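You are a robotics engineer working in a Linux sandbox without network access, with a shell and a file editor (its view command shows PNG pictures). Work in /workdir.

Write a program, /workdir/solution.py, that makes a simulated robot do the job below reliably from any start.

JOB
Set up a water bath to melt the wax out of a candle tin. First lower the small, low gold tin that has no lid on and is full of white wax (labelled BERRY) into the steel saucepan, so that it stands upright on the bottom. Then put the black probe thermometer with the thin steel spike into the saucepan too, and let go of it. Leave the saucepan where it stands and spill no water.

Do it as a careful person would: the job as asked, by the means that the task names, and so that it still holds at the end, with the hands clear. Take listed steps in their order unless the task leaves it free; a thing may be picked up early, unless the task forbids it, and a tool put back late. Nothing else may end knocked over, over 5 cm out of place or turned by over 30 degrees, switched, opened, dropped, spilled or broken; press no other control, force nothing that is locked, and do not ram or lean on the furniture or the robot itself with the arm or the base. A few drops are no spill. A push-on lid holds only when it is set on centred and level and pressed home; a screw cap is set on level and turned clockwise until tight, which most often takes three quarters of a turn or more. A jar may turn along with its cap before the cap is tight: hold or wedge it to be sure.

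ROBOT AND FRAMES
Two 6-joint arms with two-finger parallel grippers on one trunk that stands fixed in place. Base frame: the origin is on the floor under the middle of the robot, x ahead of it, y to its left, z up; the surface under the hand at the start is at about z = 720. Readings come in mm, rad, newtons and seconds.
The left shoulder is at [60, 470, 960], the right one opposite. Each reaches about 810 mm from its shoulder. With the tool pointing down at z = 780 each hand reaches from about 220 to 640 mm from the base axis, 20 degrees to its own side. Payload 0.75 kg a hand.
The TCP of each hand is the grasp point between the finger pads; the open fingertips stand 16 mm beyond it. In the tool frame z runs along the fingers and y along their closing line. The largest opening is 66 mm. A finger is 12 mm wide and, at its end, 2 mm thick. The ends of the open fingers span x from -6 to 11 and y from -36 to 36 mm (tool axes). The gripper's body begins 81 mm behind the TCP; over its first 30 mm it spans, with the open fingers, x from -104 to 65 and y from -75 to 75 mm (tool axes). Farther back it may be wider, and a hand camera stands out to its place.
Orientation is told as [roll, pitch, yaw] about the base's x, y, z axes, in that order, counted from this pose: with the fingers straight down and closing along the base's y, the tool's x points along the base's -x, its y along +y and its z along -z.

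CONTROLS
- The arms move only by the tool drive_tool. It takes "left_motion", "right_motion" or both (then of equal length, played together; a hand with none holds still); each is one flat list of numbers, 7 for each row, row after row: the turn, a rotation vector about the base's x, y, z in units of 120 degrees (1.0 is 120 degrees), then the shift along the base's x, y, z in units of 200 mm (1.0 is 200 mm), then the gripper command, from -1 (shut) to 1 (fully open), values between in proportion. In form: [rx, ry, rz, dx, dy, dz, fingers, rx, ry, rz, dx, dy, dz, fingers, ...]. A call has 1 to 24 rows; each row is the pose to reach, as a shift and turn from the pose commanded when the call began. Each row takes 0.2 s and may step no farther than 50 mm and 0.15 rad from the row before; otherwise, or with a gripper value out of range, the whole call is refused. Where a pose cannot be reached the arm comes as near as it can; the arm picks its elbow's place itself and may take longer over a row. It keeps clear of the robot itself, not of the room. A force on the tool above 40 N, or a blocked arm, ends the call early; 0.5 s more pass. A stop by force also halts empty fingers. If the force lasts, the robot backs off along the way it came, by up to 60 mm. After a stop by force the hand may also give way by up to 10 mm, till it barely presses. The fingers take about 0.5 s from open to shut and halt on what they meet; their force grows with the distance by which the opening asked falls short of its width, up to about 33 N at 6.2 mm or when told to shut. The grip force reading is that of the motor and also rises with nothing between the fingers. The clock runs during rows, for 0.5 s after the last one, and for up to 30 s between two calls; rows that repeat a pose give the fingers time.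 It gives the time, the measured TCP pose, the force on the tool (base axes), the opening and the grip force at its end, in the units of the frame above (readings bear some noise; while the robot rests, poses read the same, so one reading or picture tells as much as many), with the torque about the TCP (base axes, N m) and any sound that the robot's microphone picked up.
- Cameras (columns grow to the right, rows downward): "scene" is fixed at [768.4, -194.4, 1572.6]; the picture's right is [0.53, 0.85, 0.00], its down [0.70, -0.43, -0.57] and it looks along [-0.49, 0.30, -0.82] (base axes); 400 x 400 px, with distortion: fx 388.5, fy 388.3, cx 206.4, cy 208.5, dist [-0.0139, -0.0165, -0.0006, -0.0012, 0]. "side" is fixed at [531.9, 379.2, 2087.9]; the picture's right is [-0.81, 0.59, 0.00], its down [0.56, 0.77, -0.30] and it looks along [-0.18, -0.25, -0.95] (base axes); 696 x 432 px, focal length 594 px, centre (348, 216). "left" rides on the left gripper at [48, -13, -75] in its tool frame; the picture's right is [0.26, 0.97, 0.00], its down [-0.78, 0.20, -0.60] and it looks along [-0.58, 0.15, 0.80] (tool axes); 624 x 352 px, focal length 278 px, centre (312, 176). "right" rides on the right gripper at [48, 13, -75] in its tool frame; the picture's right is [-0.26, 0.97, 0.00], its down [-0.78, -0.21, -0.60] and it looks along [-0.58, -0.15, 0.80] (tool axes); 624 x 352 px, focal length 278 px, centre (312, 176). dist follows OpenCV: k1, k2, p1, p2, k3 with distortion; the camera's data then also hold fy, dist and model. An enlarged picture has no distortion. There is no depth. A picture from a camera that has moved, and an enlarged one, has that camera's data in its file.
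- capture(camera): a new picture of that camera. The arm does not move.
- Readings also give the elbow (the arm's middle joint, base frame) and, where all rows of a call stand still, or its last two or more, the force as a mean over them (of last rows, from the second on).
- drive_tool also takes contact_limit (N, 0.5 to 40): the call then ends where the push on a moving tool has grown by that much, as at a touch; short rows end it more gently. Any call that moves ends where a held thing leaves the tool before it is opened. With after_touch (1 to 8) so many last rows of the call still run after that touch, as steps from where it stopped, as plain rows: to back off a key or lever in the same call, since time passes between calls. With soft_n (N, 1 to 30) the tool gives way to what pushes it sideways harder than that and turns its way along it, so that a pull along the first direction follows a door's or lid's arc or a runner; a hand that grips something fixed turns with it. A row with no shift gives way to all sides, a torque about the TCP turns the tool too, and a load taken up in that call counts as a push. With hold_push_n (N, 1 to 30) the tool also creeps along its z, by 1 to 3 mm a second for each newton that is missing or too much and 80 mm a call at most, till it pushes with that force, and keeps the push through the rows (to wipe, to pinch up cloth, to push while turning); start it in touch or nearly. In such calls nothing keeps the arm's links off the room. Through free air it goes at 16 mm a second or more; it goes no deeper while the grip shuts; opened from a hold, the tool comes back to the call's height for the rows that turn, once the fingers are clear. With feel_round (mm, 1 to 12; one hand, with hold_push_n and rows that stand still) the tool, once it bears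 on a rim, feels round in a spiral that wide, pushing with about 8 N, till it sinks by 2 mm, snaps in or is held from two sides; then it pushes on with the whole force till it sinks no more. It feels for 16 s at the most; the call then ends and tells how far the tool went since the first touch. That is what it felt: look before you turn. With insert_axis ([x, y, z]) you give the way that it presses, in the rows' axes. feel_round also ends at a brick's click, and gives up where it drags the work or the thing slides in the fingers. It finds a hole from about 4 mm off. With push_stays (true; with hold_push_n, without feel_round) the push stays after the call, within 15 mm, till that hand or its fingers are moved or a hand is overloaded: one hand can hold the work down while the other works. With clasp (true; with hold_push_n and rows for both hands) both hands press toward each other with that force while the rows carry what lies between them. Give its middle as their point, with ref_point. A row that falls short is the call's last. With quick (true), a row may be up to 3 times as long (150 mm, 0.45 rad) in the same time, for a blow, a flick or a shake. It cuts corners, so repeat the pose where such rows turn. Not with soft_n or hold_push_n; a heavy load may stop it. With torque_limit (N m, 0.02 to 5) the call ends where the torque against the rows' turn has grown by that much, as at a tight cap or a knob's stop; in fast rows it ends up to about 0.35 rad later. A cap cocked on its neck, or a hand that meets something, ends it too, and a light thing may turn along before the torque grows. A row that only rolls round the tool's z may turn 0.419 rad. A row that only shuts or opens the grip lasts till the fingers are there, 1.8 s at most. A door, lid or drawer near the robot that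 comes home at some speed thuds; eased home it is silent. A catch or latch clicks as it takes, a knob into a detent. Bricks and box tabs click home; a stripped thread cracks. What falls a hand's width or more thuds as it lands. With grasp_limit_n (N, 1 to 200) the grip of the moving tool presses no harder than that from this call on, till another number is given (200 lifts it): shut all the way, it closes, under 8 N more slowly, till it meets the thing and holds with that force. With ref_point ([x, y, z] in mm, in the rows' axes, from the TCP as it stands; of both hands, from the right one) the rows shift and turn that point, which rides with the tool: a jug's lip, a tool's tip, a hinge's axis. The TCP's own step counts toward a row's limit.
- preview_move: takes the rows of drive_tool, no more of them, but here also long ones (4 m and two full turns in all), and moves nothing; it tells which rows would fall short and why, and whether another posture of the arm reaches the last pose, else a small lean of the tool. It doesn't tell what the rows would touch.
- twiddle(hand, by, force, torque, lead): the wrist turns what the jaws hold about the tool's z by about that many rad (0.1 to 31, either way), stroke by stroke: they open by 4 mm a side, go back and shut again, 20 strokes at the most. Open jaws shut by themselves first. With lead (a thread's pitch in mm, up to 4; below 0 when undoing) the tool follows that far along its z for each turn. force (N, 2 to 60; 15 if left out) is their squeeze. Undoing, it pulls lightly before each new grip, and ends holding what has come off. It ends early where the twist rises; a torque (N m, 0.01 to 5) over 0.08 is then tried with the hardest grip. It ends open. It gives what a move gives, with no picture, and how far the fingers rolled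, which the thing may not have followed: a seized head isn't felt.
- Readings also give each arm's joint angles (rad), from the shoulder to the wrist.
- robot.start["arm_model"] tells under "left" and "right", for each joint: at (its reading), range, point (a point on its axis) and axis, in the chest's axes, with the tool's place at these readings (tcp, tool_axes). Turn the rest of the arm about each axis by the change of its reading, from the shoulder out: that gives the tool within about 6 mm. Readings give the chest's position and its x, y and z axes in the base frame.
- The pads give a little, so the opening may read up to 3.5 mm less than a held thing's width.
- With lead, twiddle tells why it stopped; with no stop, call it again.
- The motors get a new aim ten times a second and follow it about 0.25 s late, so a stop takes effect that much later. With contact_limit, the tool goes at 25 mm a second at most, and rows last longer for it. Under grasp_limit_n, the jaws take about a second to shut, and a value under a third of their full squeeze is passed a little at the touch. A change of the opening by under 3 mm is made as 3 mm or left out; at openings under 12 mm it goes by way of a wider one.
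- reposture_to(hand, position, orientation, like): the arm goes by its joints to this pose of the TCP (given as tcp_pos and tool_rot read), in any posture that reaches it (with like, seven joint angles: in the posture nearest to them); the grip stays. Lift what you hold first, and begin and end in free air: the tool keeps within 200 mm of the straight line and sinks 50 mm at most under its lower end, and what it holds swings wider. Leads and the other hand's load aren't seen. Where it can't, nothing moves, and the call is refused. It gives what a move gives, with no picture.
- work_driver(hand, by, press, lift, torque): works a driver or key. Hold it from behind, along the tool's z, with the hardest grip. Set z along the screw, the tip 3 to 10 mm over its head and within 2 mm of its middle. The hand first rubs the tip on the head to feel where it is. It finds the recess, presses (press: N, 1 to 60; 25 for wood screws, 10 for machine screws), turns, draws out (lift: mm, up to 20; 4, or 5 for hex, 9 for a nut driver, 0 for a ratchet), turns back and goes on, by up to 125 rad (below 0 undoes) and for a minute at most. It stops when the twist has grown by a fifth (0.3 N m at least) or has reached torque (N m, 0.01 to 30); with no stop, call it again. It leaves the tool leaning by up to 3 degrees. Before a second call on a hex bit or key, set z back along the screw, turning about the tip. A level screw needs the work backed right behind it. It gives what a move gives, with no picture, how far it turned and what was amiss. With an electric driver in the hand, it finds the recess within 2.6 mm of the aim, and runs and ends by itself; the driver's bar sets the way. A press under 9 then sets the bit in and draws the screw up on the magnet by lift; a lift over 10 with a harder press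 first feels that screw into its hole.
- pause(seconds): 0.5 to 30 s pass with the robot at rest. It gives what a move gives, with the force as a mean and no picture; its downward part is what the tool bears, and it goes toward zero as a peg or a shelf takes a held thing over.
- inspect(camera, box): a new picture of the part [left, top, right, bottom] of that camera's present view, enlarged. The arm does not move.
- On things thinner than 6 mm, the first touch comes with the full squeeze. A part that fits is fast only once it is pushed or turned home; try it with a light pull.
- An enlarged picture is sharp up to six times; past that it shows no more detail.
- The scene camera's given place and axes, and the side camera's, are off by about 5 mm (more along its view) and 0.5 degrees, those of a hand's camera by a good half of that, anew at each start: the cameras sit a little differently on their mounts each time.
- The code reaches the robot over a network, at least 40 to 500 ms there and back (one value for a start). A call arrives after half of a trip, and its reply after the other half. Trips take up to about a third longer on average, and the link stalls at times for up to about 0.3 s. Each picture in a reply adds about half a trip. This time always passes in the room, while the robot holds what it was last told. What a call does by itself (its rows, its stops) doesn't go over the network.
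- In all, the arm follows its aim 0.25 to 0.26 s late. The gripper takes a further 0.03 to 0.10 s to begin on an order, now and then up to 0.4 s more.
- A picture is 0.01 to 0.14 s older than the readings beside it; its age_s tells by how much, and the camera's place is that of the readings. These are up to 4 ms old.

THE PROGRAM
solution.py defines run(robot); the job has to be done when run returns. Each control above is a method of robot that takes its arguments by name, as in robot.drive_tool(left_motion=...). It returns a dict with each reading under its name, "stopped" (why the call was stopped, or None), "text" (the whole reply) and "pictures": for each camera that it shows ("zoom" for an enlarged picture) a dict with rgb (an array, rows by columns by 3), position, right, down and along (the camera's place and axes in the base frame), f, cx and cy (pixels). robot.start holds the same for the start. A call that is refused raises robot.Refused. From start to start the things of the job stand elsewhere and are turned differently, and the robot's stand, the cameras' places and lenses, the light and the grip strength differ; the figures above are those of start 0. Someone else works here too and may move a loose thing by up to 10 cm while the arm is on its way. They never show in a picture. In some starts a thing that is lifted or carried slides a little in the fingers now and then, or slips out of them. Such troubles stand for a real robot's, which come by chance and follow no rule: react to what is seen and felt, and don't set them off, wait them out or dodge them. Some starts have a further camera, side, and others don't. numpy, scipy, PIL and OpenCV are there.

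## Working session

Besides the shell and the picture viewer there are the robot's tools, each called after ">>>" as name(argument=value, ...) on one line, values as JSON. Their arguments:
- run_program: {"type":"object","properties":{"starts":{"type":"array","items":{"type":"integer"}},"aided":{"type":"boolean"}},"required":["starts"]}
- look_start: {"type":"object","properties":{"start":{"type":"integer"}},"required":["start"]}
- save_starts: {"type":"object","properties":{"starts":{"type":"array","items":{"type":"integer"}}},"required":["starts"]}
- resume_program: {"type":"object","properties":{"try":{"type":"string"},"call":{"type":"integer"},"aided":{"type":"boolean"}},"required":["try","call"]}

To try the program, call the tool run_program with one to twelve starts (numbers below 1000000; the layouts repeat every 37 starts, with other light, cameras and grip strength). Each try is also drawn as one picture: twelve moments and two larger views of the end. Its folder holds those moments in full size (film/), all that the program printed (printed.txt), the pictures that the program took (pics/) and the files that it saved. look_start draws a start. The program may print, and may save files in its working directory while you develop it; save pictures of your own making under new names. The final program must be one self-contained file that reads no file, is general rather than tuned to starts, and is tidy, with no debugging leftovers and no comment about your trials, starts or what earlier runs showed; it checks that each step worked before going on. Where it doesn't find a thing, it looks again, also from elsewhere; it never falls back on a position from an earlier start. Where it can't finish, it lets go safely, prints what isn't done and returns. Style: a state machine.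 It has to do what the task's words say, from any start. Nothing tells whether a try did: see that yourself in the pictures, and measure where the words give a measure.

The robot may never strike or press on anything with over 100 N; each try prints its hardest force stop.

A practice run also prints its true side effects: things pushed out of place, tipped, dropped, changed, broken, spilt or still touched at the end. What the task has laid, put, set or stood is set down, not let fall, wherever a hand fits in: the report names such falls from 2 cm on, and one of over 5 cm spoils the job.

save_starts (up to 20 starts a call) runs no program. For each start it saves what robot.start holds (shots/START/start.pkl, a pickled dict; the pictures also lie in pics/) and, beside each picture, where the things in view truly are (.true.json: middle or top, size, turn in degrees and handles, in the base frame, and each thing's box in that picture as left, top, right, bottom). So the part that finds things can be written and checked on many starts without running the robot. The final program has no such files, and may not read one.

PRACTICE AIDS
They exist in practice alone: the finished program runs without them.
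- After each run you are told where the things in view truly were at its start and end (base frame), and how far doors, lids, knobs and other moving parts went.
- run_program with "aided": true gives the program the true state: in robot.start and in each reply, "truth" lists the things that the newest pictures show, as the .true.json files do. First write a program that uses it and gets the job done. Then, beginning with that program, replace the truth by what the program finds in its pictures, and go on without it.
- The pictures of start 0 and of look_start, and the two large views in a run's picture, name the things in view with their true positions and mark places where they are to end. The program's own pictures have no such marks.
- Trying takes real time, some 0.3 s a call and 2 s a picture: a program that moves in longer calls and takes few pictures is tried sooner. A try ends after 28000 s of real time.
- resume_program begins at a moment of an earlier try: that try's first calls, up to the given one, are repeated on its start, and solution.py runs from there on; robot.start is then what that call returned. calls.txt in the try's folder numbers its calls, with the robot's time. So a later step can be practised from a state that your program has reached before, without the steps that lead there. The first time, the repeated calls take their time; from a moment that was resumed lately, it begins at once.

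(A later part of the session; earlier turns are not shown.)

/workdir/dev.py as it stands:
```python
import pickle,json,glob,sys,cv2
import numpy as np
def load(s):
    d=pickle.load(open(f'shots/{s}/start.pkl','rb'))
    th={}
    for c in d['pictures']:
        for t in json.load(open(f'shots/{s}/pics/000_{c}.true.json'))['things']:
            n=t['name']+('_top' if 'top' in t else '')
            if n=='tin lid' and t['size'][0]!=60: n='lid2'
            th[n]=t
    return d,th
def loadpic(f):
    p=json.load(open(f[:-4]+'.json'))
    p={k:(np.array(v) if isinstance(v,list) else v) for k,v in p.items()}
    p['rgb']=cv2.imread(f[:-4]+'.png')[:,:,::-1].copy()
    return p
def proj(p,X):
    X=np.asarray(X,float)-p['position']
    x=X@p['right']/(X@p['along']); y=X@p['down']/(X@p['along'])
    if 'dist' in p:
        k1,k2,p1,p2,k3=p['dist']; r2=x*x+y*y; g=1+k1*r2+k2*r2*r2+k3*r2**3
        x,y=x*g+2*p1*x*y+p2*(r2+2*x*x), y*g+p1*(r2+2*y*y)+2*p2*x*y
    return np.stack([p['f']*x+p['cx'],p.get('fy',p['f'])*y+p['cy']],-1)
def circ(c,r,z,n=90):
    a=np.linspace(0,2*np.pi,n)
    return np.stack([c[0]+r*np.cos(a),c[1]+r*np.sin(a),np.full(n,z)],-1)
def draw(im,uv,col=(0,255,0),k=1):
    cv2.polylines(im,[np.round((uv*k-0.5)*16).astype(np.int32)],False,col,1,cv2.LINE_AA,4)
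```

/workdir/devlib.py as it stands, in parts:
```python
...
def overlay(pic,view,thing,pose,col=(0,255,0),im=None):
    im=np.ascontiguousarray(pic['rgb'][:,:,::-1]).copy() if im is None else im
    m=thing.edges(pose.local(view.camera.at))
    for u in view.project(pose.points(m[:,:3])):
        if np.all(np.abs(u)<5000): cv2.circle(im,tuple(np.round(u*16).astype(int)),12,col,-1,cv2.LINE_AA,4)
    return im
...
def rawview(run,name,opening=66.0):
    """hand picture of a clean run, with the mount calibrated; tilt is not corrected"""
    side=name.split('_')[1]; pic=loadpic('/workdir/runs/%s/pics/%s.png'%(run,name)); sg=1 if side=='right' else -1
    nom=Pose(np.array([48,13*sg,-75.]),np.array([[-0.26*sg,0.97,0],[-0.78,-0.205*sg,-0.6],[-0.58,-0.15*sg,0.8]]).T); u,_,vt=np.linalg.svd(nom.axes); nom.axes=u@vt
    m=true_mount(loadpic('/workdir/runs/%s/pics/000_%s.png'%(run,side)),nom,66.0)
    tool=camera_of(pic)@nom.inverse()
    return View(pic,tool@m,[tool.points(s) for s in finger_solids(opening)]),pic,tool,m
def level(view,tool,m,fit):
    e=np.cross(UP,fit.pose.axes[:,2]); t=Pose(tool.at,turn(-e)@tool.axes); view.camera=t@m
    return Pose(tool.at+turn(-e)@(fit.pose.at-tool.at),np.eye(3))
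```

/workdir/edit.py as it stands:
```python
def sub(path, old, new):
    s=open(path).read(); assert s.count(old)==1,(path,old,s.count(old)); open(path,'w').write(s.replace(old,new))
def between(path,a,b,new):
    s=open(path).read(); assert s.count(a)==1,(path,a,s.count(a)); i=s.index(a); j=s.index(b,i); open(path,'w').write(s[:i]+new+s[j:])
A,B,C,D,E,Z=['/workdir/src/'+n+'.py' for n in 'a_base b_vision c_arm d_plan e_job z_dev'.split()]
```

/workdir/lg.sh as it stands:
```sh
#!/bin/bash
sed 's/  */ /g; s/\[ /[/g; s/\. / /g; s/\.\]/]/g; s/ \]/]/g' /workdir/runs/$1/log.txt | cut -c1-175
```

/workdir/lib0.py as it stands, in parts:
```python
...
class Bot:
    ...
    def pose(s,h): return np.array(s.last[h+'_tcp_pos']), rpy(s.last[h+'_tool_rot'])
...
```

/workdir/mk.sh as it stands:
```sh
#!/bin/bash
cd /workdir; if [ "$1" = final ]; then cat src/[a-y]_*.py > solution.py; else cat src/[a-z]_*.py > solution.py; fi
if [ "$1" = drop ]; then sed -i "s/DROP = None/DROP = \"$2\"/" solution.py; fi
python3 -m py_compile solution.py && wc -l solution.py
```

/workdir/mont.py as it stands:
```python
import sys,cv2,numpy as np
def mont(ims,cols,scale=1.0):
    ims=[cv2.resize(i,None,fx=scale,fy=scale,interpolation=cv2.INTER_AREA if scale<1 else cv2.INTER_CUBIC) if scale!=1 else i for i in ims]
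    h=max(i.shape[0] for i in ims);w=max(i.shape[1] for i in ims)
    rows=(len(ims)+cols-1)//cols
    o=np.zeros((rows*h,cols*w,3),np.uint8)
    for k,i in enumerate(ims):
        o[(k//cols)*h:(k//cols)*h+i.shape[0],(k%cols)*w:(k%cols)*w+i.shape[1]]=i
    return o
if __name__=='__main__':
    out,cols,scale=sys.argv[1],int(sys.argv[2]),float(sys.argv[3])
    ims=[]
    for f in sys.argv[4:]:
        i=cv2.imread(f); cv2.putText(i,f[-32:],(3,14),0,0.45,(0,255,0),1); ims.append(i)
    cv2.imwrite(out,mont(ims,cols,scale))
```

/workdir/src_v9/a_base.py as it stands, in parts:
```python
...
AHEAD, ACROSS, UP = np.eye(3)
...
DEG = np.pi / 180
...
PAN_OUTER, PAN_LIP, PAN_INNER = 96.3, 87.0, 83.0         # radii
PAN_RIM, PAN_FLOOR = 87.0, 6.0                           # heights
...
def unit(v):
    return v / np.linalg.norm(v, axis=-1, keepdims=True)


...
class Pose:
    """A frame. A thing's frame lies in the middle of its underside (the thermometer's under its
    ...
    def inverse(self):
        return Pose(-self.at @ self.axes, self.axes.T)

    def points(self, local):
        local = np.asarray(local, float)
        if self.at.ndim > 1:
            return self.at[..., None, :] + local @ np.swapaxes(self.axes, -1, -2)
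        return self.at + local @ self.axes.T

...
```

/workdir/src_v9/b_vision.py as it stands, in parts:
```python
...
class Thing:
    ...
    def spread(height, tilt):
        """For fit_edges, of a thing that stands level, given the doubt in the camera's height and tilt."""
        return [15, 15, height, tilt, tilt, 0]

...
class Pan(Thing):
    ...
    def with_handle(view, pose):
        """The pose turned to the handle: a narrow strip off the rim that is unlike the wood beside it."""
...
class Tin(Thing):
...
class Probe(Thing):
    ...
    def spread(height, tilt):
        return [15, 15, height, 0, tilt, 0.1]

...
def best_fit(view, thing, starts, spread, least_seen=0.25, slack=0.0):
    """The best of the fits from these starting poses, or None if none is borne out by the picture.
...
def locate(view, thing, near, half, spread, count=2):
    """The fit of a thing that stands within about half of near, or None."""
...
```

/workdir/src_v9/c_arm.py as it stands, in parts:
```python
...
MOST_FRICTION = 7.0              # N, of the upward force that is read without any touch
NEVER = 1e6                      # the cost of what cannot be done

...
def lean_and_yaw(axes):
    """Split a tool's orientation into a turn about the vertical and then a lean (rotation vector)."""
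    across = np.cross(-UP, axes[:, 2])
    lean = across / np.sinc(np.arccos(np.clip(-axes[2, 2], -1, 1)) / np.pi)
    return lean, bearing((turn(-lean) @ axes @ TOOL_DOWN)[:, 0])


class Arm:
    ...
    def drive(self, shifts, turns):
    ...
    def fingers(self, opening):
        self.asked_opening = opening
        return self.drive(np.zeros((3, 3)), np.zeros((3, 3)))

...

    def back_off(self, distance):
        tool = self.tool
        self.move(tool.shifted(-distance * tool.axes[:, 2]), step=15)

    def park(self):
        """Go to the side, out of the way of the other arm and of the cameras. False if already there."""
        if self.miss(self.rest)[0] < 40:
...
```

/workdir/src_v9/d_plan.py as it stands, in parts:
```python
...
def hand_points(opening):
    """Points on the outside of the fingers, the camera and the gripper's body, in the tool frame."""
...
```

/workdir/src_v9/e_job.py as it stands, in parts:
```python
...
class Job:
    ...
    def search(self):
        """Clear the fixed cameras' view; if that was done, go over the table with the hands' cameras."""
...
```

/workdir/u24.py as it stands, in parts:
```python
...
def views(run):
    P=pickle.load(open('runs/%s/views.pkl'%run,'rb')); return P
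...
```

```bash
cd /workdir && cat > w4.py <<'E'
from devlib import *
import sys
def gap(points,pan):
    r=np.linalg.norm(points[:,:2]-pan[:2],axis=1); h=points[:,2]-pan[2]
    g=np.maximum(np.abs(r-(PAN_OUTER+PAN_INNER)/2)-(PAN_OUTER-PAN_INNER)/2,h-PAN_RIM); return g
run='035_start158'; pan=Pose(np.array([442,162,720.]),np.eye(3)); ims=[]
for name,op in(('065_left',66),('090_left',57),('093_left',57),('108_left',66),('178_left',20),('183_left',20),('194_left',66)):
    view,pic,tool,m=rawview(run,name,op); f=best_fit(view,Pan,[pan],Pan.spread(10,3.5*DEG),0.03,0.1)
    ims.append(overlay(pic,view,Pan,f.pose) if f else pic['rgb'][:,:,::-1].copy())
    lean,yaw=lean_and_yaw(tool.axes)
    print(name,'tool',tool.at,'lean',lean/DEG,'yaw %.0f'%(yaw/DEG),end=' ')
    if f:
        t=f.pose.inverse()@tool; hp=hand_points(66); g=gap(t.points(hp),np.zeros(3)); i=g.argsort()[:2]
        print('pan top',f.pose.points([0,0,85]),'n',f.pose.axes[:2,2]/DEG,'sup %.2f seen %.2f'%(f.support,f.seen),'tool in pan',t.at,'gap',g[i],hp[i].tolist())
    else: print()
cv2.imwrite('v/w4.png',np.vstack([np.hstack(ims[0:2]),np.hstack(ims[2:4])]))
E
python3 w4.py
```

```text
065_left tool [372.1 167.1 926.3] lean [ 0.3 -0.5  0. ] yaw -0 pan top [438.3 166.5 805.5] n [ 2.2 -0.2] sup 0.82 seen 0.75 tool in pan [-70.8   1.1 203.1] gap [98.8 99. ] [[10.0, -37.5, 16.8], [10.0, 37.5, 16.8]]
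090_left tool [440.  182.2 864.9] lean [-3.9  1.6  0. ] yaw -90 pan top [439.5 169.6 804.2] n [0.  4.4] sup 0.56 seen 0.47 tool in pan [  0.5   8.  146.5] gap [41.7 43.8] [[10.0, 37.5, 16.8], [10.0, -37.5, 16.8]]
093_left tool [439.4 195.1 758.4] lean [-3.7  0.6  0. ] yaw -90 pan top [444.4 165.7 801.5] n [ 1.7 -0.5] sup 1.00 seen 0.16 tool in pan [-3.7 29.  41.4] gap [6.3 9.7] [[17.0, -55.0, -35.0], [20.0, -60.0, -58.0]]
108_left tool [440.5 238.6 928.8] lean [-2.7  1.   0. ] yaw -90 pan top [440.1 168.9 803.7] n [ 4.8 -1.2] sup 0.71 seen 0.76 tool in pan [-10.1  72.3 208.3] gap [101.4 102.2] [[10.0, -37.5, 16.8], [-2.0, -37.5, 16.8]]
178_left tool [367.9 139.4 925.5] lean [-4.8 13.4  0. ] yaw 16 pan top [432.2 174.  808.6] n [3.4 0.2] sup 0.79 seen 0.42 tool in pan [-71.1 -35.  197.8] gap [92.9 95. ] [[-2.0, 37.5, 16.8], [-2.0, -37.5, 16.8]]
183_left tool [379.3 148.4 819.6] lean [-3.5 13.9  0. ] yaw 15 pan top [434.8 173.7 803.9] n [1.8 0.3] sup 0.71 seen 0.32 tool in pan [-55.9 -25.4  98.8] gap [-2.5  4.1] [[10.0, -37.5, 16.8], [10.0, 37.5, 16.8]]
194_left tool [368.6 157.8 930. ] lean [ 0.8  0.  -0. ] yaw 14 pan top [431.9 176.2 805.1] n [ 1.9 -0. ] sup 0.86 seen 0.77 tool in pan [-67.5 -18.4 207.7] gap [103.4 103.7] [[10.0, -37.5, 16.8], [10.0, 37.5, 16.8]]
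```

View /workdir/v/w4.png

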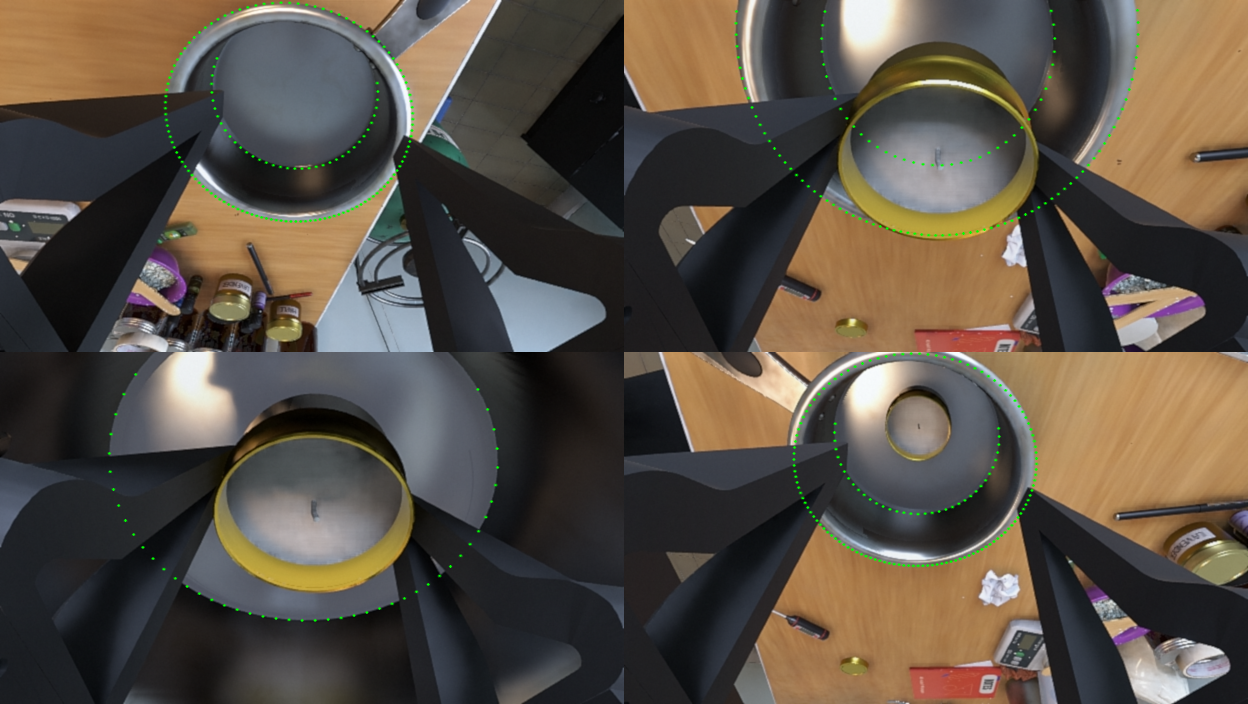

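```bash
cd /workdir && cat > w5.py <<'E'
from devlib import *
import sys
run='035_start158'; ims=[]
for name in ('143_right','145_right','154_right','161_left','163_left','165_left','170_left','175_left','178_left'):
    view,pic,tool,m=rawview(run,name,66 if name in('154_right','161_left') else 30)
    lean,yaw=lean_and_yaw(tool.axes); print(name,'tool',tool.at,'lean',lean/DEG,'yaw %.0f'%(yaw/DEG))
    im=np.ascontiguousarray(pic['rgb'][:,:,::-1]); cv2.putText(im,name,(5,20),0,0.7,(0,255,255),2); ims.append(cv2.resize(im,None,fx=.68,fy=.68,interpolation=cv2.INTER_AREA))
cv2.imwrite('v/w5.png',np.vstack([np.hstack(ims[i:i+3]) for i in (0,3,6)]))
E
python3 w5.py
```

```text
143_right tool [301.  -15.7 772.9] lean [ -1. -17.   0.] yaw 0
145_right tool [296.1 -20.5 744.9] lean [ -1. -17.   0.] yaw 0
154_right tool [275.7 -25.3 802.1] lean [ -2.4 -16.9   0. ] yaw 0
161_left tool [246.3 -24.3 843. ] lean [  0.8 -12.3   0. ] yaw 2
163_left tool [284.8 -23.  799.1] lean [  1.9 -11.7   0. ] yaw 3
165_left tool [293.8 -27.2 768.3] lean [  1.1 -13.2   0. ] yaw 2
170_left tool [299.5 -25.  738.5] lean [  1.4 -13.8   0. ] yaw 2
175_left tool [301.  -27.1 773.1] lean [  1. -14.   0.] yaw 3
178_left tool [367.9 139.4 925.5] lean [-4.8 13.4  0. ] yaw 16
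```

View /workdir/v/w5.png

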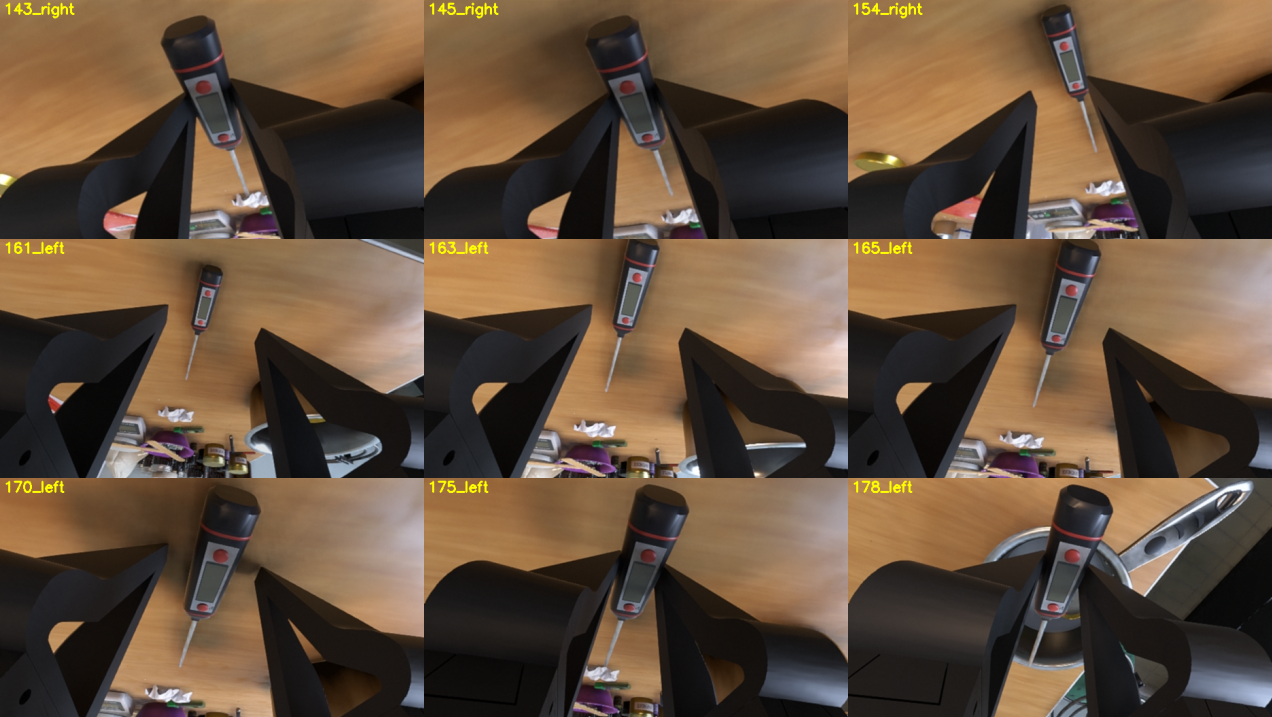

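```bash
cd /workdir && cat > w6.py <<'E'
from devlib import *
run='035_start158'; pan=Pose(np.array([442,162,720.]),np.eye(3))
for name,op in(('065_left',66),('108_left',66),('178_left',20),('194_left',66)):
    view,pic,tool,m=rawview(run,name,op); f=best_fit(view,Pan,[pan],Pan.spread(10,3.5*DEG),0.03,0.1)
    t=locate(view,Tin,f.pose.at+6*UP,60,Tin.spread(5,0.06),3)
    p=level(view,tool,m,f); print(name,'pan',p.at,'handle %.0f'%(Pan.with_handle(view,p).yaw/DEG),'n',f.pose.axes[:2,2]/DEG,*(['tin',t.pose.at,t.pose.axes[:2,2]/DEG] if t else []))
E
python3 w6.py; ./lg.sh 032_start110 | grep -E "==|sauce ok" | cut -c1-120
```

```text
065_left pan [442.9 166.  723.2] handle 50 n [ 2.2 -0.2]
108_left pan [450.5 166.3 720.6] handle -44 n [ 4.8 -1.2] tin [428.  199.  724.7] [1.7 2.2]
178_left pan [439.  174.4 727.7] handle 154 n [3.4 0.2]
194_left pan [436.1 176.2 722.3] handle 60 n [ 1.9 -0. ] tin [426.5 204.5 723.4] [ 0.8 -0.8]
== survey t0
 fit o004 sauce ok sup 0.58 seen 1.00 [384.1 282.4 720] d [0.1 0.4 0] n [0 0] yaw 0
== plan t0
== approach t7 right candle tin cost 6.9 src [466.4 -49.9 720] hold [0.9 0.8 26.1] [-4 -10 -0.3] place [280 60 720] 90 s
== plan t17 right candle tin cost 6.9 src [404.8 -42 716.6] hold [0.9 0.8 26.1] [-4 -10 -0.3] place [280 60 720] 90 skew
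== approach t17 right candle tin cost 5.7 src [404.8 -42 716.6] hold [2 0 26] [0 -5 0] place [320 0 720] 30 skew [-2.4 -
== grasp t33 right candle tin cost 5.7 src [404.2 -43.6 718.8] hold [2 0 26] [0 -5 0] place [320 0 720] 30 skew [-2.1 -1
== bring t37 right candle tin cost 5.7 src [404.2 -43.6 718.8] hold [1.9 0 23.9] [0.2 -4.1 0.1] place [320 0 720] 30 ske
== set_down t40 right candle tin cost 5.7 src [404.2 -43.6 718.8] hold [2 -0 23.7] [0.4 -4.4 0.1] place [320 0 718.8] 30
== release t51 right candle tin cost 5.7 src [404.2 -43.6 718.8] hold [2.2 -0.1 23.6] [0.8 -4.6 0.1] place [320 0 718.8]
== plan t55 right candle tin cost 5.7 src [404.2 -43.6 718.8] hold [2.2 -0.1 23.6] [0.8 -4.6 0.1] place [320 0 718.8] 30
== view_pan t61 left candle tin cost 2.3 src [319.9 1 718.5] hold [3 0 25.8] [0 0 0] place [363.3 270.4 726] 30 skew [0 
 fit o019 sauce ok sup 0.62 seen 0.70 [369.9 284.5 719] d [-14.2 2.2 -1] n [1.9 3] yaw -94
 fit o019 sauce ok sup 0.63 seen 0.71 [369.9 284.5 719] d [-2.1 -6.9 -1] n [1.9 3] yaw -0
== plan t64 left candle tin cost 2.3 src [319.9 1 718.5] hold [3 0 25.8] [0 0 0] place [363.3 270.4 726] 30 skew [3.5 0.
== approach t64 left candle tin cost 1.6 src [319.9 1 718.5] hold [3 0 25.8] [0 0 0] place [376.9 319.2 727.2] -90 skew 
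== grasp t80 left candle tin cost 1.6 src [318.2 9.6 720] hold [3 0 25.8] [0 0 0] place [376.9 319.2 727.2] -90 skew [4 
== bring t85 left candle tin cost 1.6 src [318.2 9.6 720] hold [2.2 -0.3 26] [0.5 0.2 0.1] place [376.9 319.2 727.2] -90
== lost t88 left candle tin cost 1.6 src [318.2 9.6 720] hold [2.2 -0.3 26] [0.5 0.2 0.1] place [376.9 319.2 727.2] -90 
== search t92 left candle tin cost 1.6 src [318.2 9.6 720] hold [2.2 -0.3 26] [0.5 0.2 0.1] place [376.9 319.2 727.2] -9
== survey t96 left candle tin cost 1.6 src [318.2 9.6 720] hold [2.2 -0.3 26] [0.5 0.2 0.1] place [376.9 319.2 727.2] -9
== plan t96 left candle tin cost 1.6 src [318.2 9.6 720] hold [2.2 -0.3 26] [0.5 0.2 0.1] place [376.9 319.2 727.2] -90 
== approach t96 left candle tin cost 2.2 src [324.8 1.8 720] hold [4 0 25.5] [0 5 0] place [356.1 307.2 727.2] -30 skew 
== grasp t111 left candle tin cost 2.2 src [321.8 13 719.1] hold [4 0 25.5] [0 5 0] place [356.1 307.2 727.2] -30 skew [
== bring t116 left candle tin cost 2.2 src [321.8 13 719.1] hold [2.3 0.1 24.6] [-0.8 4.3 0.4] place [356.1 307.2 727.2]
 fit o036 sauce ok sup 0.90 seen 0.37 [378.6 297.3 719.1] d [1.7 2.2 -2.1] n [0.3 1.3] yaw -94
== set_down t122 left candle tin cost 2.2 src [321.8 13 719.1] hold [1.2 -0.3 28.9] [0.4 1.7 0.5] place [378.9 323.3 725
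== release t130 left candle tin cost 2.2 src [321.8 13 719.1] hold [0.8 -0.2 32.3] [0 1.9 0.5] place [378.9 323.3 725] -
== check_pan t134 left candle tin cost 2.2 src [321.8 13 719.1] hold [0.8 -0.2 32.3] [0 1.9 0.5] place [378.9 323.3 725]
 fit o038 sauce ok sup 0.83 seen 0.74 [374.1 302.5 719] d [-4.9 3.2 -0] n [1.6 -1.6] yaw -94
== plan t138 left thermometer cost 2.2 src [321.8 13 719.1] hold [0.8 -0.2 32.3] [0 1.9 0.5] place [378.9 323.3 725] -90
== approach t144 right thermometer cost 5.8 src [296.4 -156.9 720] hold [1.7 0 19.1] [0 -7 0] place [300 -20 720] 0 skew
== grasp t163 right thermometer cost 5.8 src [296.4 -152.7 718.4] hold [1.7 0 19.1] [0 -7 0] place [300 -20 720] 0 skew 
== bring t170 right thermometer cost 5.8 src [296.4 -152.7 718.4] hold [0.1 -0.4 18.5] [0.4 -8.8 -0.1] place [300 -20 72
== set_down t175 right thermometer cost 5.8 src [296.4 -152.7 718.4] hold [-0.1 -0.2 21.7] [0.4 -10.4 -0.1] place [300 -
== release t185 right thermometer cost 5.8 src [296.4 -152.7 718.4] hold [-0.2 -0.1 21.7] [0.4 -10.4 -0.1] place [300 -2
== plan t190 right thermometer cost 5.8 src [296.4 -152.7 718.4] hold [-0.2 -0.1 21.7] [0.4 -10.4 -0.1] place [300 -20 7
== approach t195 left thermometer cost 2.7 src [297.9 -22.1 718.8] hold [0.4 0 19.2] [0 -14 0] place [315 284.6 795.9] 0
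== grasp t212 left thermometer cost 2.7 src [295.7 -7.3 717.1] hold [0.4 0 19.2] [0 -14 0] place [315 284.6 795.9] 0 ske
== bring t216 left thermometer cost 2.7 src [295.7 -7.3 717.1] hold [0.4 -0.2 18.1] [-0.1 -15.2 -0.1] place [315 284.6 7
 fit o052 sauce ok sup 0.65 seen 0.28 [371.2 293.6 721.1] d [-8.6 -2.9 0.3] n [0.7 -0.3] yaw -94
 fit o052 sauce ok sup 0.65 seen 0.28 [371.5 293.8 720.8] d [-17.3 30.2 -0] n [0.5 -0.5] yaw 0
== set_down t221 left thermometer cost 2.7 src [295.7 -7.3 717.1] hold [0.8 -0.2 18] [-0.1 -15.5 0.1] place [307.5 281.2
== release t234 left thermometer cost 2.7 src [295.7 -7.3 717.1] hold [0.9 -0.2 17.8] [-0 -15.5 0.4] place [307.5 281.2 
== check_pan t238 left thermometer cost 2.7 src [295.7 -7.3 717.1] hold [0.9 -0.2 17.8] [-0 -15.5 0.4] place [307.5 281.
 fit o054 sauce ok sup 0.70 seen 0.75 [368.1 295.2 720.6] d [-4.1 2 -0.5] n [1.5 1] yaw -94
 fit o054 sauce ok sup 0.70 seen 0.74 [368.2 295.1 720.6] d [-4.1 -1 -0.5] n [1.4 1] yaw -0
== finish t240 left [] cost 2.7 src [295.7 -7.3 717.1] hold [0.9 -0.2 17.8] [-0 -15.5 0.4] place [307.5 281.2 796.2] 0 s
```

```bash
cd /workdir && ./lg.sh 032_start110 | sed -n '/== set_down t122/,/== check_pan/p' | grep -v fit | cut -c1-150; cat > w7.py <<'E'
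from devlib import *
import re,sys
R=[]
for d in [d for p in sys.argv[1:] for d in sorted(glob.glob('runs/%s_start*'%p))]:
    P=pickle.load(open(d+'/views.pkl','rb')); k=-1; state=None; L=open(d+'/log.txt').read().split('\n'); n=0
    for i,l in enumerate(L):
        if l.startswith('=='): state=l.split()[1]; what=l.split()[4] if len(l.split())>4 else ''; n=0; z=re.search(r'place \[\s*\S+\s+\S+\s+([\d.]+)',l)
        if re.match(r'    [lr] t\d',l):
            k+=1; n+=1
            if state=='release' and what=='candle' and n==2 and next(x for x in L[i:] if x.startswith('==')).split()[1]=='check_pan':
                name,sh,tu,r0,r1,st=P['moves'][k]; a=np.array(r0[name+'_tcp_pos']); b=np.array(r1[name+'_tcp_pos']); S=np.array([60,470 if name=='left' else -470,960.])
                o=unit((a-S)*[1,1,0]); c=np.cross(UP,o); F0=np.array(r0[name+'_force'])
                R.append((d[5:],np.linalg.norm((a-S)[:2]),sh[-1]@o,(b-a)@o,(b-a-sh[-1])@c,(b-a)[2],F0@o))
for r in sorted(R,key=lambda r:r[3]-r[2]): print('%s reach %.0f cmd out %.1f got out %.1f side err %.1f up %.0f Fout %.0f'%r)
E
python3 w7.py 032 033 034
```

```text
== set_down t122 left candle tin cost 2.2 src [321.8 13 719.1] hold [1.2 -0.3 28.9] [0.4 1.7 0.5] place [378.9 323.3 725] -90 skew [4.3 1.8 0]
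 l t125 cmd [1.2 5.8 -101.3] [-1.3 1 -0.2] got [2.2 7.2 -102] [-1 1.2 -0.4] at [379.7 323.5 763.3] F [2 -2 6] op 56.7 
 l t127 cmd [-0 -0 -3] [0 0 0] got [-0.2 0.1 -2.6] [0 -0.1 0.1] at [379.5 323.6 760.7] F [2 -2 5] op 56.7 
 l t128 cmd [-0 -0 -3] [0 0 0] got [0.1 0 -2.3] [-0.1 -0 -0] at [379.6 323.6 758.4] F [3 -2 10] op 56.7 
 l t129 cmd [-0 -0 -3] [0 0 0] got [0.2 -0.5 -0.8] [-0.1 -0.1 0.2] at [379.8 323.1 757.6] F [-1 0 16] op 56.7 
 l t130 cmd [0 0 5.2] [0 0 0] got [-0.1 0 0] [-0 -0 -0] at [379.7 323.1 757.6] F [-1 -2 4] op 56.7 
== release t130 left candle tin cost 2.2 src [321.8 13 719.1] hold [0.8 -0.2 32.3] [0 1.9 0.5] place [378.9 323.3 725] -90 skew [4.3 1.8 0]
 l t131 cmd [0 0 0] [0 0 0] got [-2.6 1 0.1] [0.3 0.8 0] at [377.1 324.1 757.7] F [-7 2 3] op 66.0 
 l t133 cmd [0.4 -2.6 69.9] [0 0 -0] got [-7 2.1 57.3] [0.6 1.9 0.1] at [370.1 326.2 815] F [-2 2 -11] op 66.0 
 l t134 cmd [7.4 -4.7 12.6] [-0.6 -1.9 0.1] got [8.6 -4.2 11.7] [-0.5 -1.6 -0.1] at [378.7 322 826.7] F [-2 2 -10] op 66.0 
== check_pan t134 left candle tin cost 2.2 src [321.8 13 719.1] hold [0.8 -0.2 32.3] [0 1.9 0.5] place [378.9 323.3 725] -90 skew [4.3 1.8 0]
034_start148 reach 406 cmd out 3.3 got out -6.7 side err 0.8 up 50 Fout 3
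033_start136 reach 545 cmd out 1.8 got out -7.8 side err 2.0 up 40 Fout -3
032_start110 reach 349 cmd out 1.4 got out -7.2 side err 1.2 up 57 Fout -7
032_start101 reach 486 cmd out 0.2 got out -8.0 side err 0.9 up 50 Fout -10
034_start151 reach 364 cmd out 5.3 got out -2.6 side err 2.7 up 58 Fout 1
033_start141 reach 384 cmd out 6.4 got out -1.1 side err 3.4 up 54 Fout -3
033_start137 reach 330 cmd out 7.1 got out -0.3 side err 1.7 up 58 Fout -9
034_start149 reach 418 cmd out 4.5 got out -2.8 side err 0.6 up 52 Fout 2
033_start142 reach 434 cmd out 6.3 got out -0.7 side err 2.5 up 52 Fout -0
034_start153 reach 430 cmd out 4.6 got out -2.1 side err -3.1 up 48 Fout -5
034_start152 reach 480 cmd out 0.7 got out -5.5 side err -0.1 up 48 Fout 5
034_start150 reach 445 cmd out 2.5 got out -3.6 side err -0.4 up 52 Fout -6
033_start135 reach 441 cmd out 0.4 got out -5.6 side err -0.4 up 52 Fout -7
033_start140 reach 413 cmd out 3.9 got out -2.1 side err 1.5 up 52 Fout -2
032_start106 reach 481 cmd out -0.7 got out -6.6 side err 2.0 up 50 Fout -1
033_start138 reach 486 cmd out 0.3 got out -5.6 side err -0.3 up 48 Fout -7
034_start156 reach 385 cmd out 5.4 got out -0.4 side err 3.4 up 54 Fout -11
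032_start107 reach 362 cmd out 4.0 got out -1.7 side err -1.8 up 58 Fout -5
034_start147 reach 354 cmd out 2.5 got out -3.2 side err 1.8 up 57 Fout -8
033_start144 reach 356 cmd out 3.5 got out -2.1 side err 1.5 up 56 Fout -2
032_start105 reach 448 cmd out 2.5 got out -3.0 side err 1.4 up 51 Fout -13
032_start108 reach 390 cmd out 6.6 got out 2.2 side err 1.3 up 55 Fout -5
032_start103 reach 403 cmd out 5.4 got out 1.0 side err 0.0 up 54 Fout -2
034_start146 reach 567 cmd out -5.0 got out -9.1 side err -0.6 up 46 Fout -21
032_start104 reach 379 cmd out 5.2 got out 1.1 side err 1.0 up 55 Fout -2
034_start145 reach 413 cmd out -1.4 got out -5.3 side err -4.1 up 54 Fout -14
033_start134 reach 592 cmd out -11.3 got out -15.2 side err 0.7 up 46 Fout 1
033_start139 reach 397 cmd out 0.7 got out -3.1 side err -1.4 up 53 Fout -3
032_start102 reach 398 cmd out -0.2 got out -4.0 side err 0.3 up 56 Fout -2
032_start109 reach 566 cmd out -5.2 got out -8.7 side err -0.5 up 46 Fout -23
034_start154 reach 519 cmd out -9.4 got out -12.2 side err -3.5 up 52 Fout 5
033_start143 reach 506 cmd out -11.2 got out -12.6 side err -2.1 up 52 Fout 3
034_start155 reach 491 cmd out -11.3 got out -11.9 side err -1.4 up 54 Fout 5
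033_start133 reach 504 cmd out -11.7 got out -12.2 side err 0.6 up 52 Fout 0
```

```bash
cd /workdir && python3 - <<'E'
from edit import *
sub(C,'''    def back_off(self, distance):
        tool = self.tool
''','''    def back_off(self, distance):
        """Withdraw along the fingers. The shoulder's play is taken up first, or the hand would swing inward."""
        tool = self.tool
        swing = SHOULDER_PLAY * unit(np.cross(tool.at - self.shoulder, UP))
        self.drive([np.cross(swing, tool.at - self.shoulder)], [swing])
''')
sub(C,'''NEVER = 1e6 ''','''SHOULDER_PLAY = 1.8 * DEG        # how far the joint's aim turns back before the joint follows
NEVER = 1e6 ''')
E
sed -i 's/n==2 and next/n==int(__import__("os").environ.get("N",2)) and next/' w7.py; ./mk.sh
```

```text
1635 solution.py
```

>>> run_program(starts=[157,158,162,110,134,109])

```text
start 157: the program ran to its end; ended at 222 s after 169 calls; force stops 0; side effects: none; picture: runs/036_start157/film.png
truly, at the start (base frame, mm): candle tin middle [539.0, -113.0, 738.0], turned 93.0 degrees; saucepan top [451.0, 203.0, 726.0], turned -167.0 degrees; probe thermometer middle [366.0, -144.0, 728.0], turned -163.0 degrees; saucepan middle [381.0, 187.0, 763.0], turned -167.0 degrees; tin lid middle [400.0, -300.0, 726.0], turned -90.0 degrees; crumpled tissue middle [605.0, 24.0, 729.0], its own corners [[578.0, 60.0, 726.0], [584.0, -3.0, 720.0], [632.0, -6.0, 720.0], [626.0, 49.0, 721.0]], 61% lying open; scale power button middle [707.0, -133.0, 744.0], slid to -0.0 (shut 0.0, open 1.0); scale tare button middle [710.0, -150.0, 744.0], slid to -0.0 (shut 0.0, open 1.0); scale light button middle [712.0, -167.0, 744.0], slid to -0.0 (shut 0.0, open 1.0)
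truly, at the end (base frame, mm): candle tin middle [452.0, 234.0, 744.0], turned 63.0 degrees; saucepan top [451.0, 203.0, 726.0], turned -167.0 degrees; probe thermometer middle [444.0, 204.0, 773.0], turned -21.0 degrees; saucepan middle [381.0, 187.0, 763.0], turned -167.0 degrees; thermometer power button middle [386.0, 226.0, 818.0], slid to -0.0 (shut 0.0, open 1.0); thermometer hold button middle [417.0, 214.0, 800.0], slid to -0.0 (shut 0.0, open 1.0); tin lid middle [400.0, -300.0, 726.0], turned -90.0 degrees
truly, parts that move: scale power button slides from 0 (shut) to 1 (open) mm: -0 at the start, -0 to -0 on the way, -0 at the end; scale tare button slides from 0 (shut) to 1 (open) mm: -0 at the start, -0 to -0 on the way, -0 at the end; scale light button slides from 0 (shut) to 1 (open) mm: -0 at the start, -0 to -0 on the way, -0 at the end; thermometer hold button slides from 0 (shut) to 1 (open) mm: -0 at the start, -0 to -0 on the way, -0 at the end; thermometer power button slides from 0 (shut) to 1 (open) mm: -0 at the start, -0 to -0 on the way, -0 at the end; notebook cover turns from 0 (shut) to 178 (open) degrees: -0 at the start, -0 to -0 on the way, -0 at the end; gas knob turns from 0 (shut) to -120 (open) degrees: -0 at the start, -0 to -0 on the way, -0 at the end
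Done: the tin stands in the saucepan and the thermometer leans in it.
t222 surveys 2 approaches 5 grasps 4 search

start 158: the program ran to its end; ended at 186 s after 154 calls; force stops 0; side effects: none; picture: runs/036_start158/film.png
truly, at the start (base frame, mm): candle tin middle [424.0, -122.0, 738.0], turned 42.0 degrees; saucepan top [442.0, 162.0, 726.0], turned 150.0 degrees; probe thermometer middle [265.0, -175.0, 728.0], turned 144.0 degrees; saucepan middle [380.0, 198.0, 763.0], turned 150.0 degrees; thermometer hold button middle [297.0, -197.0, 738.0], slid to -0.0 (shut 0.0, open 1.0); thermometer power button middle [327.0, -219.0, 738.0], slid to -0.0 (shut 0.0, open 1.0); tin lid middle [400.0, -350.0, 726.0], turned -90.0 degrees; crumpled tissue middle [605.0, -26.0, 729.0], its own corners [[578.0, 10.0, 726.0], [584.0, -53.0, 720.0], [632.0, -56.0, 720.0], [626.0, -1.0, 721.0]], 61% lying open
truly, at the end (base frame, mm): candle tin middle [435.0, 197.0, 744.0], turned -2.0 degrees; saucepan top [439.0, 166.0, 726.0], turned 152.0 degrees; probe thermometer middle [432.0, 154.0, 773.0], turned -1.0 degrees; saucepan middle [376.0, 201.0, 763.0], turned 152.0 degrees; tin lid middle [400.0, -350.0, 726.0], turned -90.0 degrees; thermometer power button middle [370.0, 155.0, 818.0], slid to -0.0 (shut 0.0, open 1.0); thermometer hold button middle [402.0, 155.0, 800.0], slid to -0.0 (shut 0.0, open 1.0)
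truly, parts that move: thermometer hold button slides from 0 (shut) to 1 (open) mm: -0 at the start, -0 to -0 on the way, -0 at the end; thermometer power button slides from 0 (shut) to 1 (open) mm: -0 at the start, -0 to -0 on the way, -0 at the end; scale power button slides from 0 (shut) to 1 (open) mm: -0 at the start, -0 to -0 on the way, -0 at the end; scale tare button slides from 0 (shut) to 1 (open) mm: -0 at the start, -0 to -0 on the way, -0 at the end; scale light button slides from 0 (shut) to 1 (open) mm: -0 at the start, -0 to -0 on the way, -0 at the end; notebook cover turns from 0 (shut) to 178 (open) degrees: -0 at the start, -0 to -0 on the way, -0 at the end
Done: the tin stands in the saucepan and the thermometer leans in it.
t186 surveys 1 approaches 4 grasps 4

start 162: the program ran to its end; ended at 181 s after 171 calls; force stops 0; side effects: none; picture: runs/036_start162/film.png
truly, at the start (base frame, mm): candle tin middle [404.0, -119.0, 738.0], turned -152.0 degrees; saucepan top [448.0, 64.0, 726.0], turned 169.0 degrees; probe thermometer middle [524.0, -175.0, 728.0], turned 75.0 degrees; saucepan middle [377.0, 77.0, 763.0], turned 169.0 degrees; tin lid middle [400.0, -350.0, 726.0], turned -90.0 degrees; crumpled tissue middle [605.0, -26.0, 729.0], its own corners [[578.0, 10.0, 726.0], [584.0, -53.0, 720.0], [632.0, -56.0, 720.0], [626.0, -1.0, 721.0]], 61% lying open
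truly, at the end (base frame, mm): candle tin middle [435.0, 93.0, 744.0], turned -150.0 degrees; saucepan top [449.0, 66.0, 726.0], turned 170.0 degrees; probe thermometer middle [444.0, 54.0, 773.0], turned 14.0 degrees; saucepan middle [378.0, 78.0, 763.0], turned 170.0 degrees; tin lid middle [400.0, -350.0, 726.0], turned -90.0 degrees
truly, parts that move: thermometer power button slides from 0 (shut) to 1 (open) mm: -0 at the start, -0 to -0 on the way, -0 at the end; thermometer hold button slides from 0 (shut) to 1 (open) mm: -0 at the start, -0 to -0 on the way, -0 at the end; scale power button slides from 0 (shut) to 1 (open) mm: -0 at the start, -0 to -0 on the way, -0 at the end; scale tare button slides from 0 (shut) to 1 (open) mm: -0 at the start, -0 to -0 on the way, -0 at the end; scale light button slides from 0 (shut) to 1 (open) mm: -0 at the start, -0 to -0 on the way, -0 at the end; notebook cover turns from 0 (shut) to 178 (open) degrees: -0 at the start, -0 to -0 on the way, -0 at the end
Done: the tin stands in the saucepan and the thermometer leans in it.
t181 surveys 2 approaches 5 grasps 4 search

start 110: the program ran to its end; ended at 267 s after 201 calls; force stops 3, the hardest at 40 N; side effects: none; picture: runs/036_start110/film.png
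truly, at the start (base frame, mm): candle tin middle [463.0, -42.0, 738.0], turned 7.0 degrees; saucepan top [380.0, 291.0, 726.0], turned -94.0 degrees; probe thermometer middle [278.0, -94.0, 728.0], turned 106.0 degrees; saucepan middle [375.0, 219.0, 763.0], turned -94.0 degrees; crumpled tissue middle [555.0, 24.0, 729.0], its own corners [[528.0, 60.0, 726.0], [534.0, -3.0, 720.0], [582.0, -6.0, 720.0], [576.0, 49.0, 721.0]], 61% lying open; tin lid middle [350.0, -300.0, 726.0], turned -90.0 degrees
truly, at the end (base frame, mm): candle tin middle [390.0, 272.0, 744.0], turned -14.0 degrees; saucepan top [380.0, 291.0, 726.0], turned -94.0 degrees; probe thermometer middle [369.0, 296.0, 773.0], turned 28.0 degrees; saucepan middle [375.0, 219.0, 763.0], turned -94.0 degrees; thermometer power button middle [315.0, 266.0, 818.0], slid to -0.0 (shut 0.0, open 1.0); thermometer hold button middle [344.0, 281.0, 800.0], slid to -0.0 (shut 0.0, open 1.0); tin lid middle [350.0, -300.0, 726.0], turned -90.0 degrees; spoon middle [540.0, -485.0, 729.0], turned 6.0 degrees; fresh tissue middle [529.0, -600.0, 721.0], its own corners [[481.0, -545.0, 721.0], [470.0, -644.0, 720.0], [573.0, -655.0, 720.0], [582.0, -555.0, 720.0]], 100% lying open
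truly, parts that move: thermometer hold button slides from 0 (shut) to 1 (open) mm: -0 at the start, -0 to -0 on the way, -0 at the end; thermometer power button slides from 0 (shut) to 1 (open) mm: -0 at the start, -0 to -0 on the way, -0 at the end; scale power button slides from 0 (shut) to 1 (open) mm: -0 at the start, -0 to -0 on the way, -0 at the end; scale tare button slides from 0 (shut) to 1 (open) mm: -0 at the start, -0 to -0 on the way, -0 at the end; scale light button slides from 0 (shut) to 1 (open) mm: -0 at the start, -0 to -0 on the way, -0 at the end; lighter button slides from 0 (shut) to 4 (open) mm: -0 at the start, -0 to -0 on the way, -0 at the end; notebook cover turns from 0 (shut) to 178 (open) degrees: -0 at the start, -0 to -0 on the way, -0 at the end; gas knob turns from 0 (shut) to -120 (open) degrees: -0 at the start, -0 to -0 on the way, -0 at the end
The candle tin is not in the fingers; looking for it again.
Done: the tin stands in the saucepan and the thermometer leans in it.
t267 surveys 4 approaches 9 grasps 5 lost search search put_back

start 134: the program ran to its end; ended at 116 s after 113 calls; force stops 0; side effects: none; picture: runs/036_start134/film.png
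truly, at the start (base frame, mm): candle tin middle [473.0, -138.0, 738.0], turned 73.0 degrees; saucepan top [372.0, 61.0, 726.0], turned 80.0 degrees; probe thermometer middle [279.0, -114.0, 728.0], turned -170.0 degrees; saucepan middle [384.0, 132.0, 763.0], turned 80.0 degrees; tin lid middle [350.0, -300.0, 726.0], turned -90.0 degrees; crumpled tissue middle [555.0, 24.0, 729.0], its own corners [[528.0, 60.0, 726.0], [534.0, -3.0, 720.0], [582.0, -6.0, 720.0], [576.0, 49.0, 721.0]], 61% lying open; notebook cover middle [588.0, -340.0, 726.0], turned to -0.0 degrees (shut 0.0, open 178.0); notebook middle [588.0, -340.0, 723.0], turned -75.0 degrees; paper tissue middle [615.0, -287.0, 720.0], its own corners [[543.0, -273.0, 720.0], [597.0, -358.0, 720.0], [687.0, -301.0, 720.0], [633.0, -216.0, 720.0]], 100% lying open; scale tare button middle [660.0, -150.0, 744.0], slid to -0.0 (shut 0.0, open 1.0); scale light button middle [662.0, -167.0, 744.0], slid to -0.0 (shut 0.0, open 1.0); scale power button middle [657.0, -133.0, 744.0], slid to -0.0 (shut 0.0, open 1.0); lighter middle [644.0, 68.0, 726.0], turned -60.0 degrees; rag middle [701.0, -224.0, 730.0], its own corners [[655.0, -192.0, 724.0], [675.0, -253.0, 722.0], [739.0, -259.0, 725.0], [738.0, -193.0, 726.0]], 54% lying open
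truly, at the end (base frame, mm): candle tin middle [355.0, 36.0, 744.0], turned 89.0 degrees; saucepan top [370.0, 59.0, 726.0], turned 81.0 degrees; probe thermometer middle [379.0, 70.0, 773.0], turned 175.0 degrees; saucepan middle [382.0, 130.0, 763.0], turned 81.0 degrees; tin lid middle [350.0, -300.0, 726.0], turned -90.0 degrees; fresh tissue middle [529.0, -600.0, 721.0], its own corners [[481.0, -545.0, 721.0], [470.0, -644.0, 720.0], [573.0, -655.0, 720.0], [582.0, -555.0, 720.0]], 100% lying open; spoon middle [540.0, -485.0, 729.0], turned 6.0 degrees
truly, parts that move: notebook cover turns from 0 (shut) to 178 (open) degrees: -0 at the start, -0 to -0 on the way, -0 at the end; scale tare button slides from 0 (shut) to 1 (open) mm: -0 at the start, -0 to -0 on the way, -0 at the end; scale light button slides from 0 (shut) to 1 (open) mm: -0 at the start, -0 to -0 on the way, -0 at the end; scale power button slides from 0 (shut) to 1 (open) mm: -0 at the start, -0 to -0 on the way, -0 at the end; thermometer power button slides from 0 (shut) to 1 (open) mm: -0 at the start, -0 to -0 on the way, -0 at the end; thermometer hold button slides from 0 (shut) to 1 (open) mm: -0 at the start, -0 to -0 on the way, -0 at the end; lighter button slides from 0 (shut) to 4 (open) mm: -0 at the start, -0 to -0 on the way, -0 at the end
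Done: the tin stands in the saucepan and the thermometer leans in it.
t116 surveys 2 approaches 3 grasps 2 search

start 109: the program ran to its end; ended at 88 s after 84 calls; force stops 0; side effects: none; picture: runs/036_start109/film.png
truly, at the start (base frame, mm): candle tin middle [538.0, -155.0, 738.0], turned 158.0 degrees; saucepan top [337.0, 48.0, 726.0], turned 102.0 degrees; probe thermometer middle [271.0, -129.0, 728.0], turned 169.0 degrees; saucepan middle [322.0, 118.0, 763.0], turned 102.0 degrees; tin lid middle [400.0, -350.0, 726.0], turned -90.0 degrees
truly, at the end (base frame, mm): candle tin middle [324.0, 25.0, 744.0], turned -171.0 degrees; saucepan top [338.0, 48.0, 726.0], turned 103.0 degrees; probe thermometer middle [346.0, 57.0, 773.0], turned 176.0 degrees; saucepan middle [322.0, 118.0, 763.0], turned 103.0 degrees; tin lid middle [400.0, -350.0, 726.0], turned -90.0 degrees
truly, parts that move: thermometer power button slides from 0 (shut) to 1 (open) mm: -0 at the start, -0 to -0 on the way, -0 at the end; thermometer hold button slides from 0 (shut) to 1 (open) mm: -0 at the start, -0 to -0 on the way, -0 at the end; scale power button slides from 0 (shut) to 1 (open) mm: -0 at the start, -0 to -0 on the way, -0 at the end; scale tare button slides from 0 (shut) to 1 (open) mm: -0 at the start, -0 to -0 on the way, -0 at the end; scale light button slides from 0 (shut) to 1 (open) mm: -0 at the start, -0 to -0 on the way, -0 at the end; notebook cover turns from 0 (shut) to 178 (open) degrees: -0 at the start, -0 to -0 on the way, -0 at the end; lighter button slides from 0 (shut) to 4 (open) mm: -0 at the start, -0 to -0 on the way, -0 at the end
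Done: the tin stands in the saucepan and the thermometer leans in it.
t88 surveys 1 approaches 2 grasps 2
```

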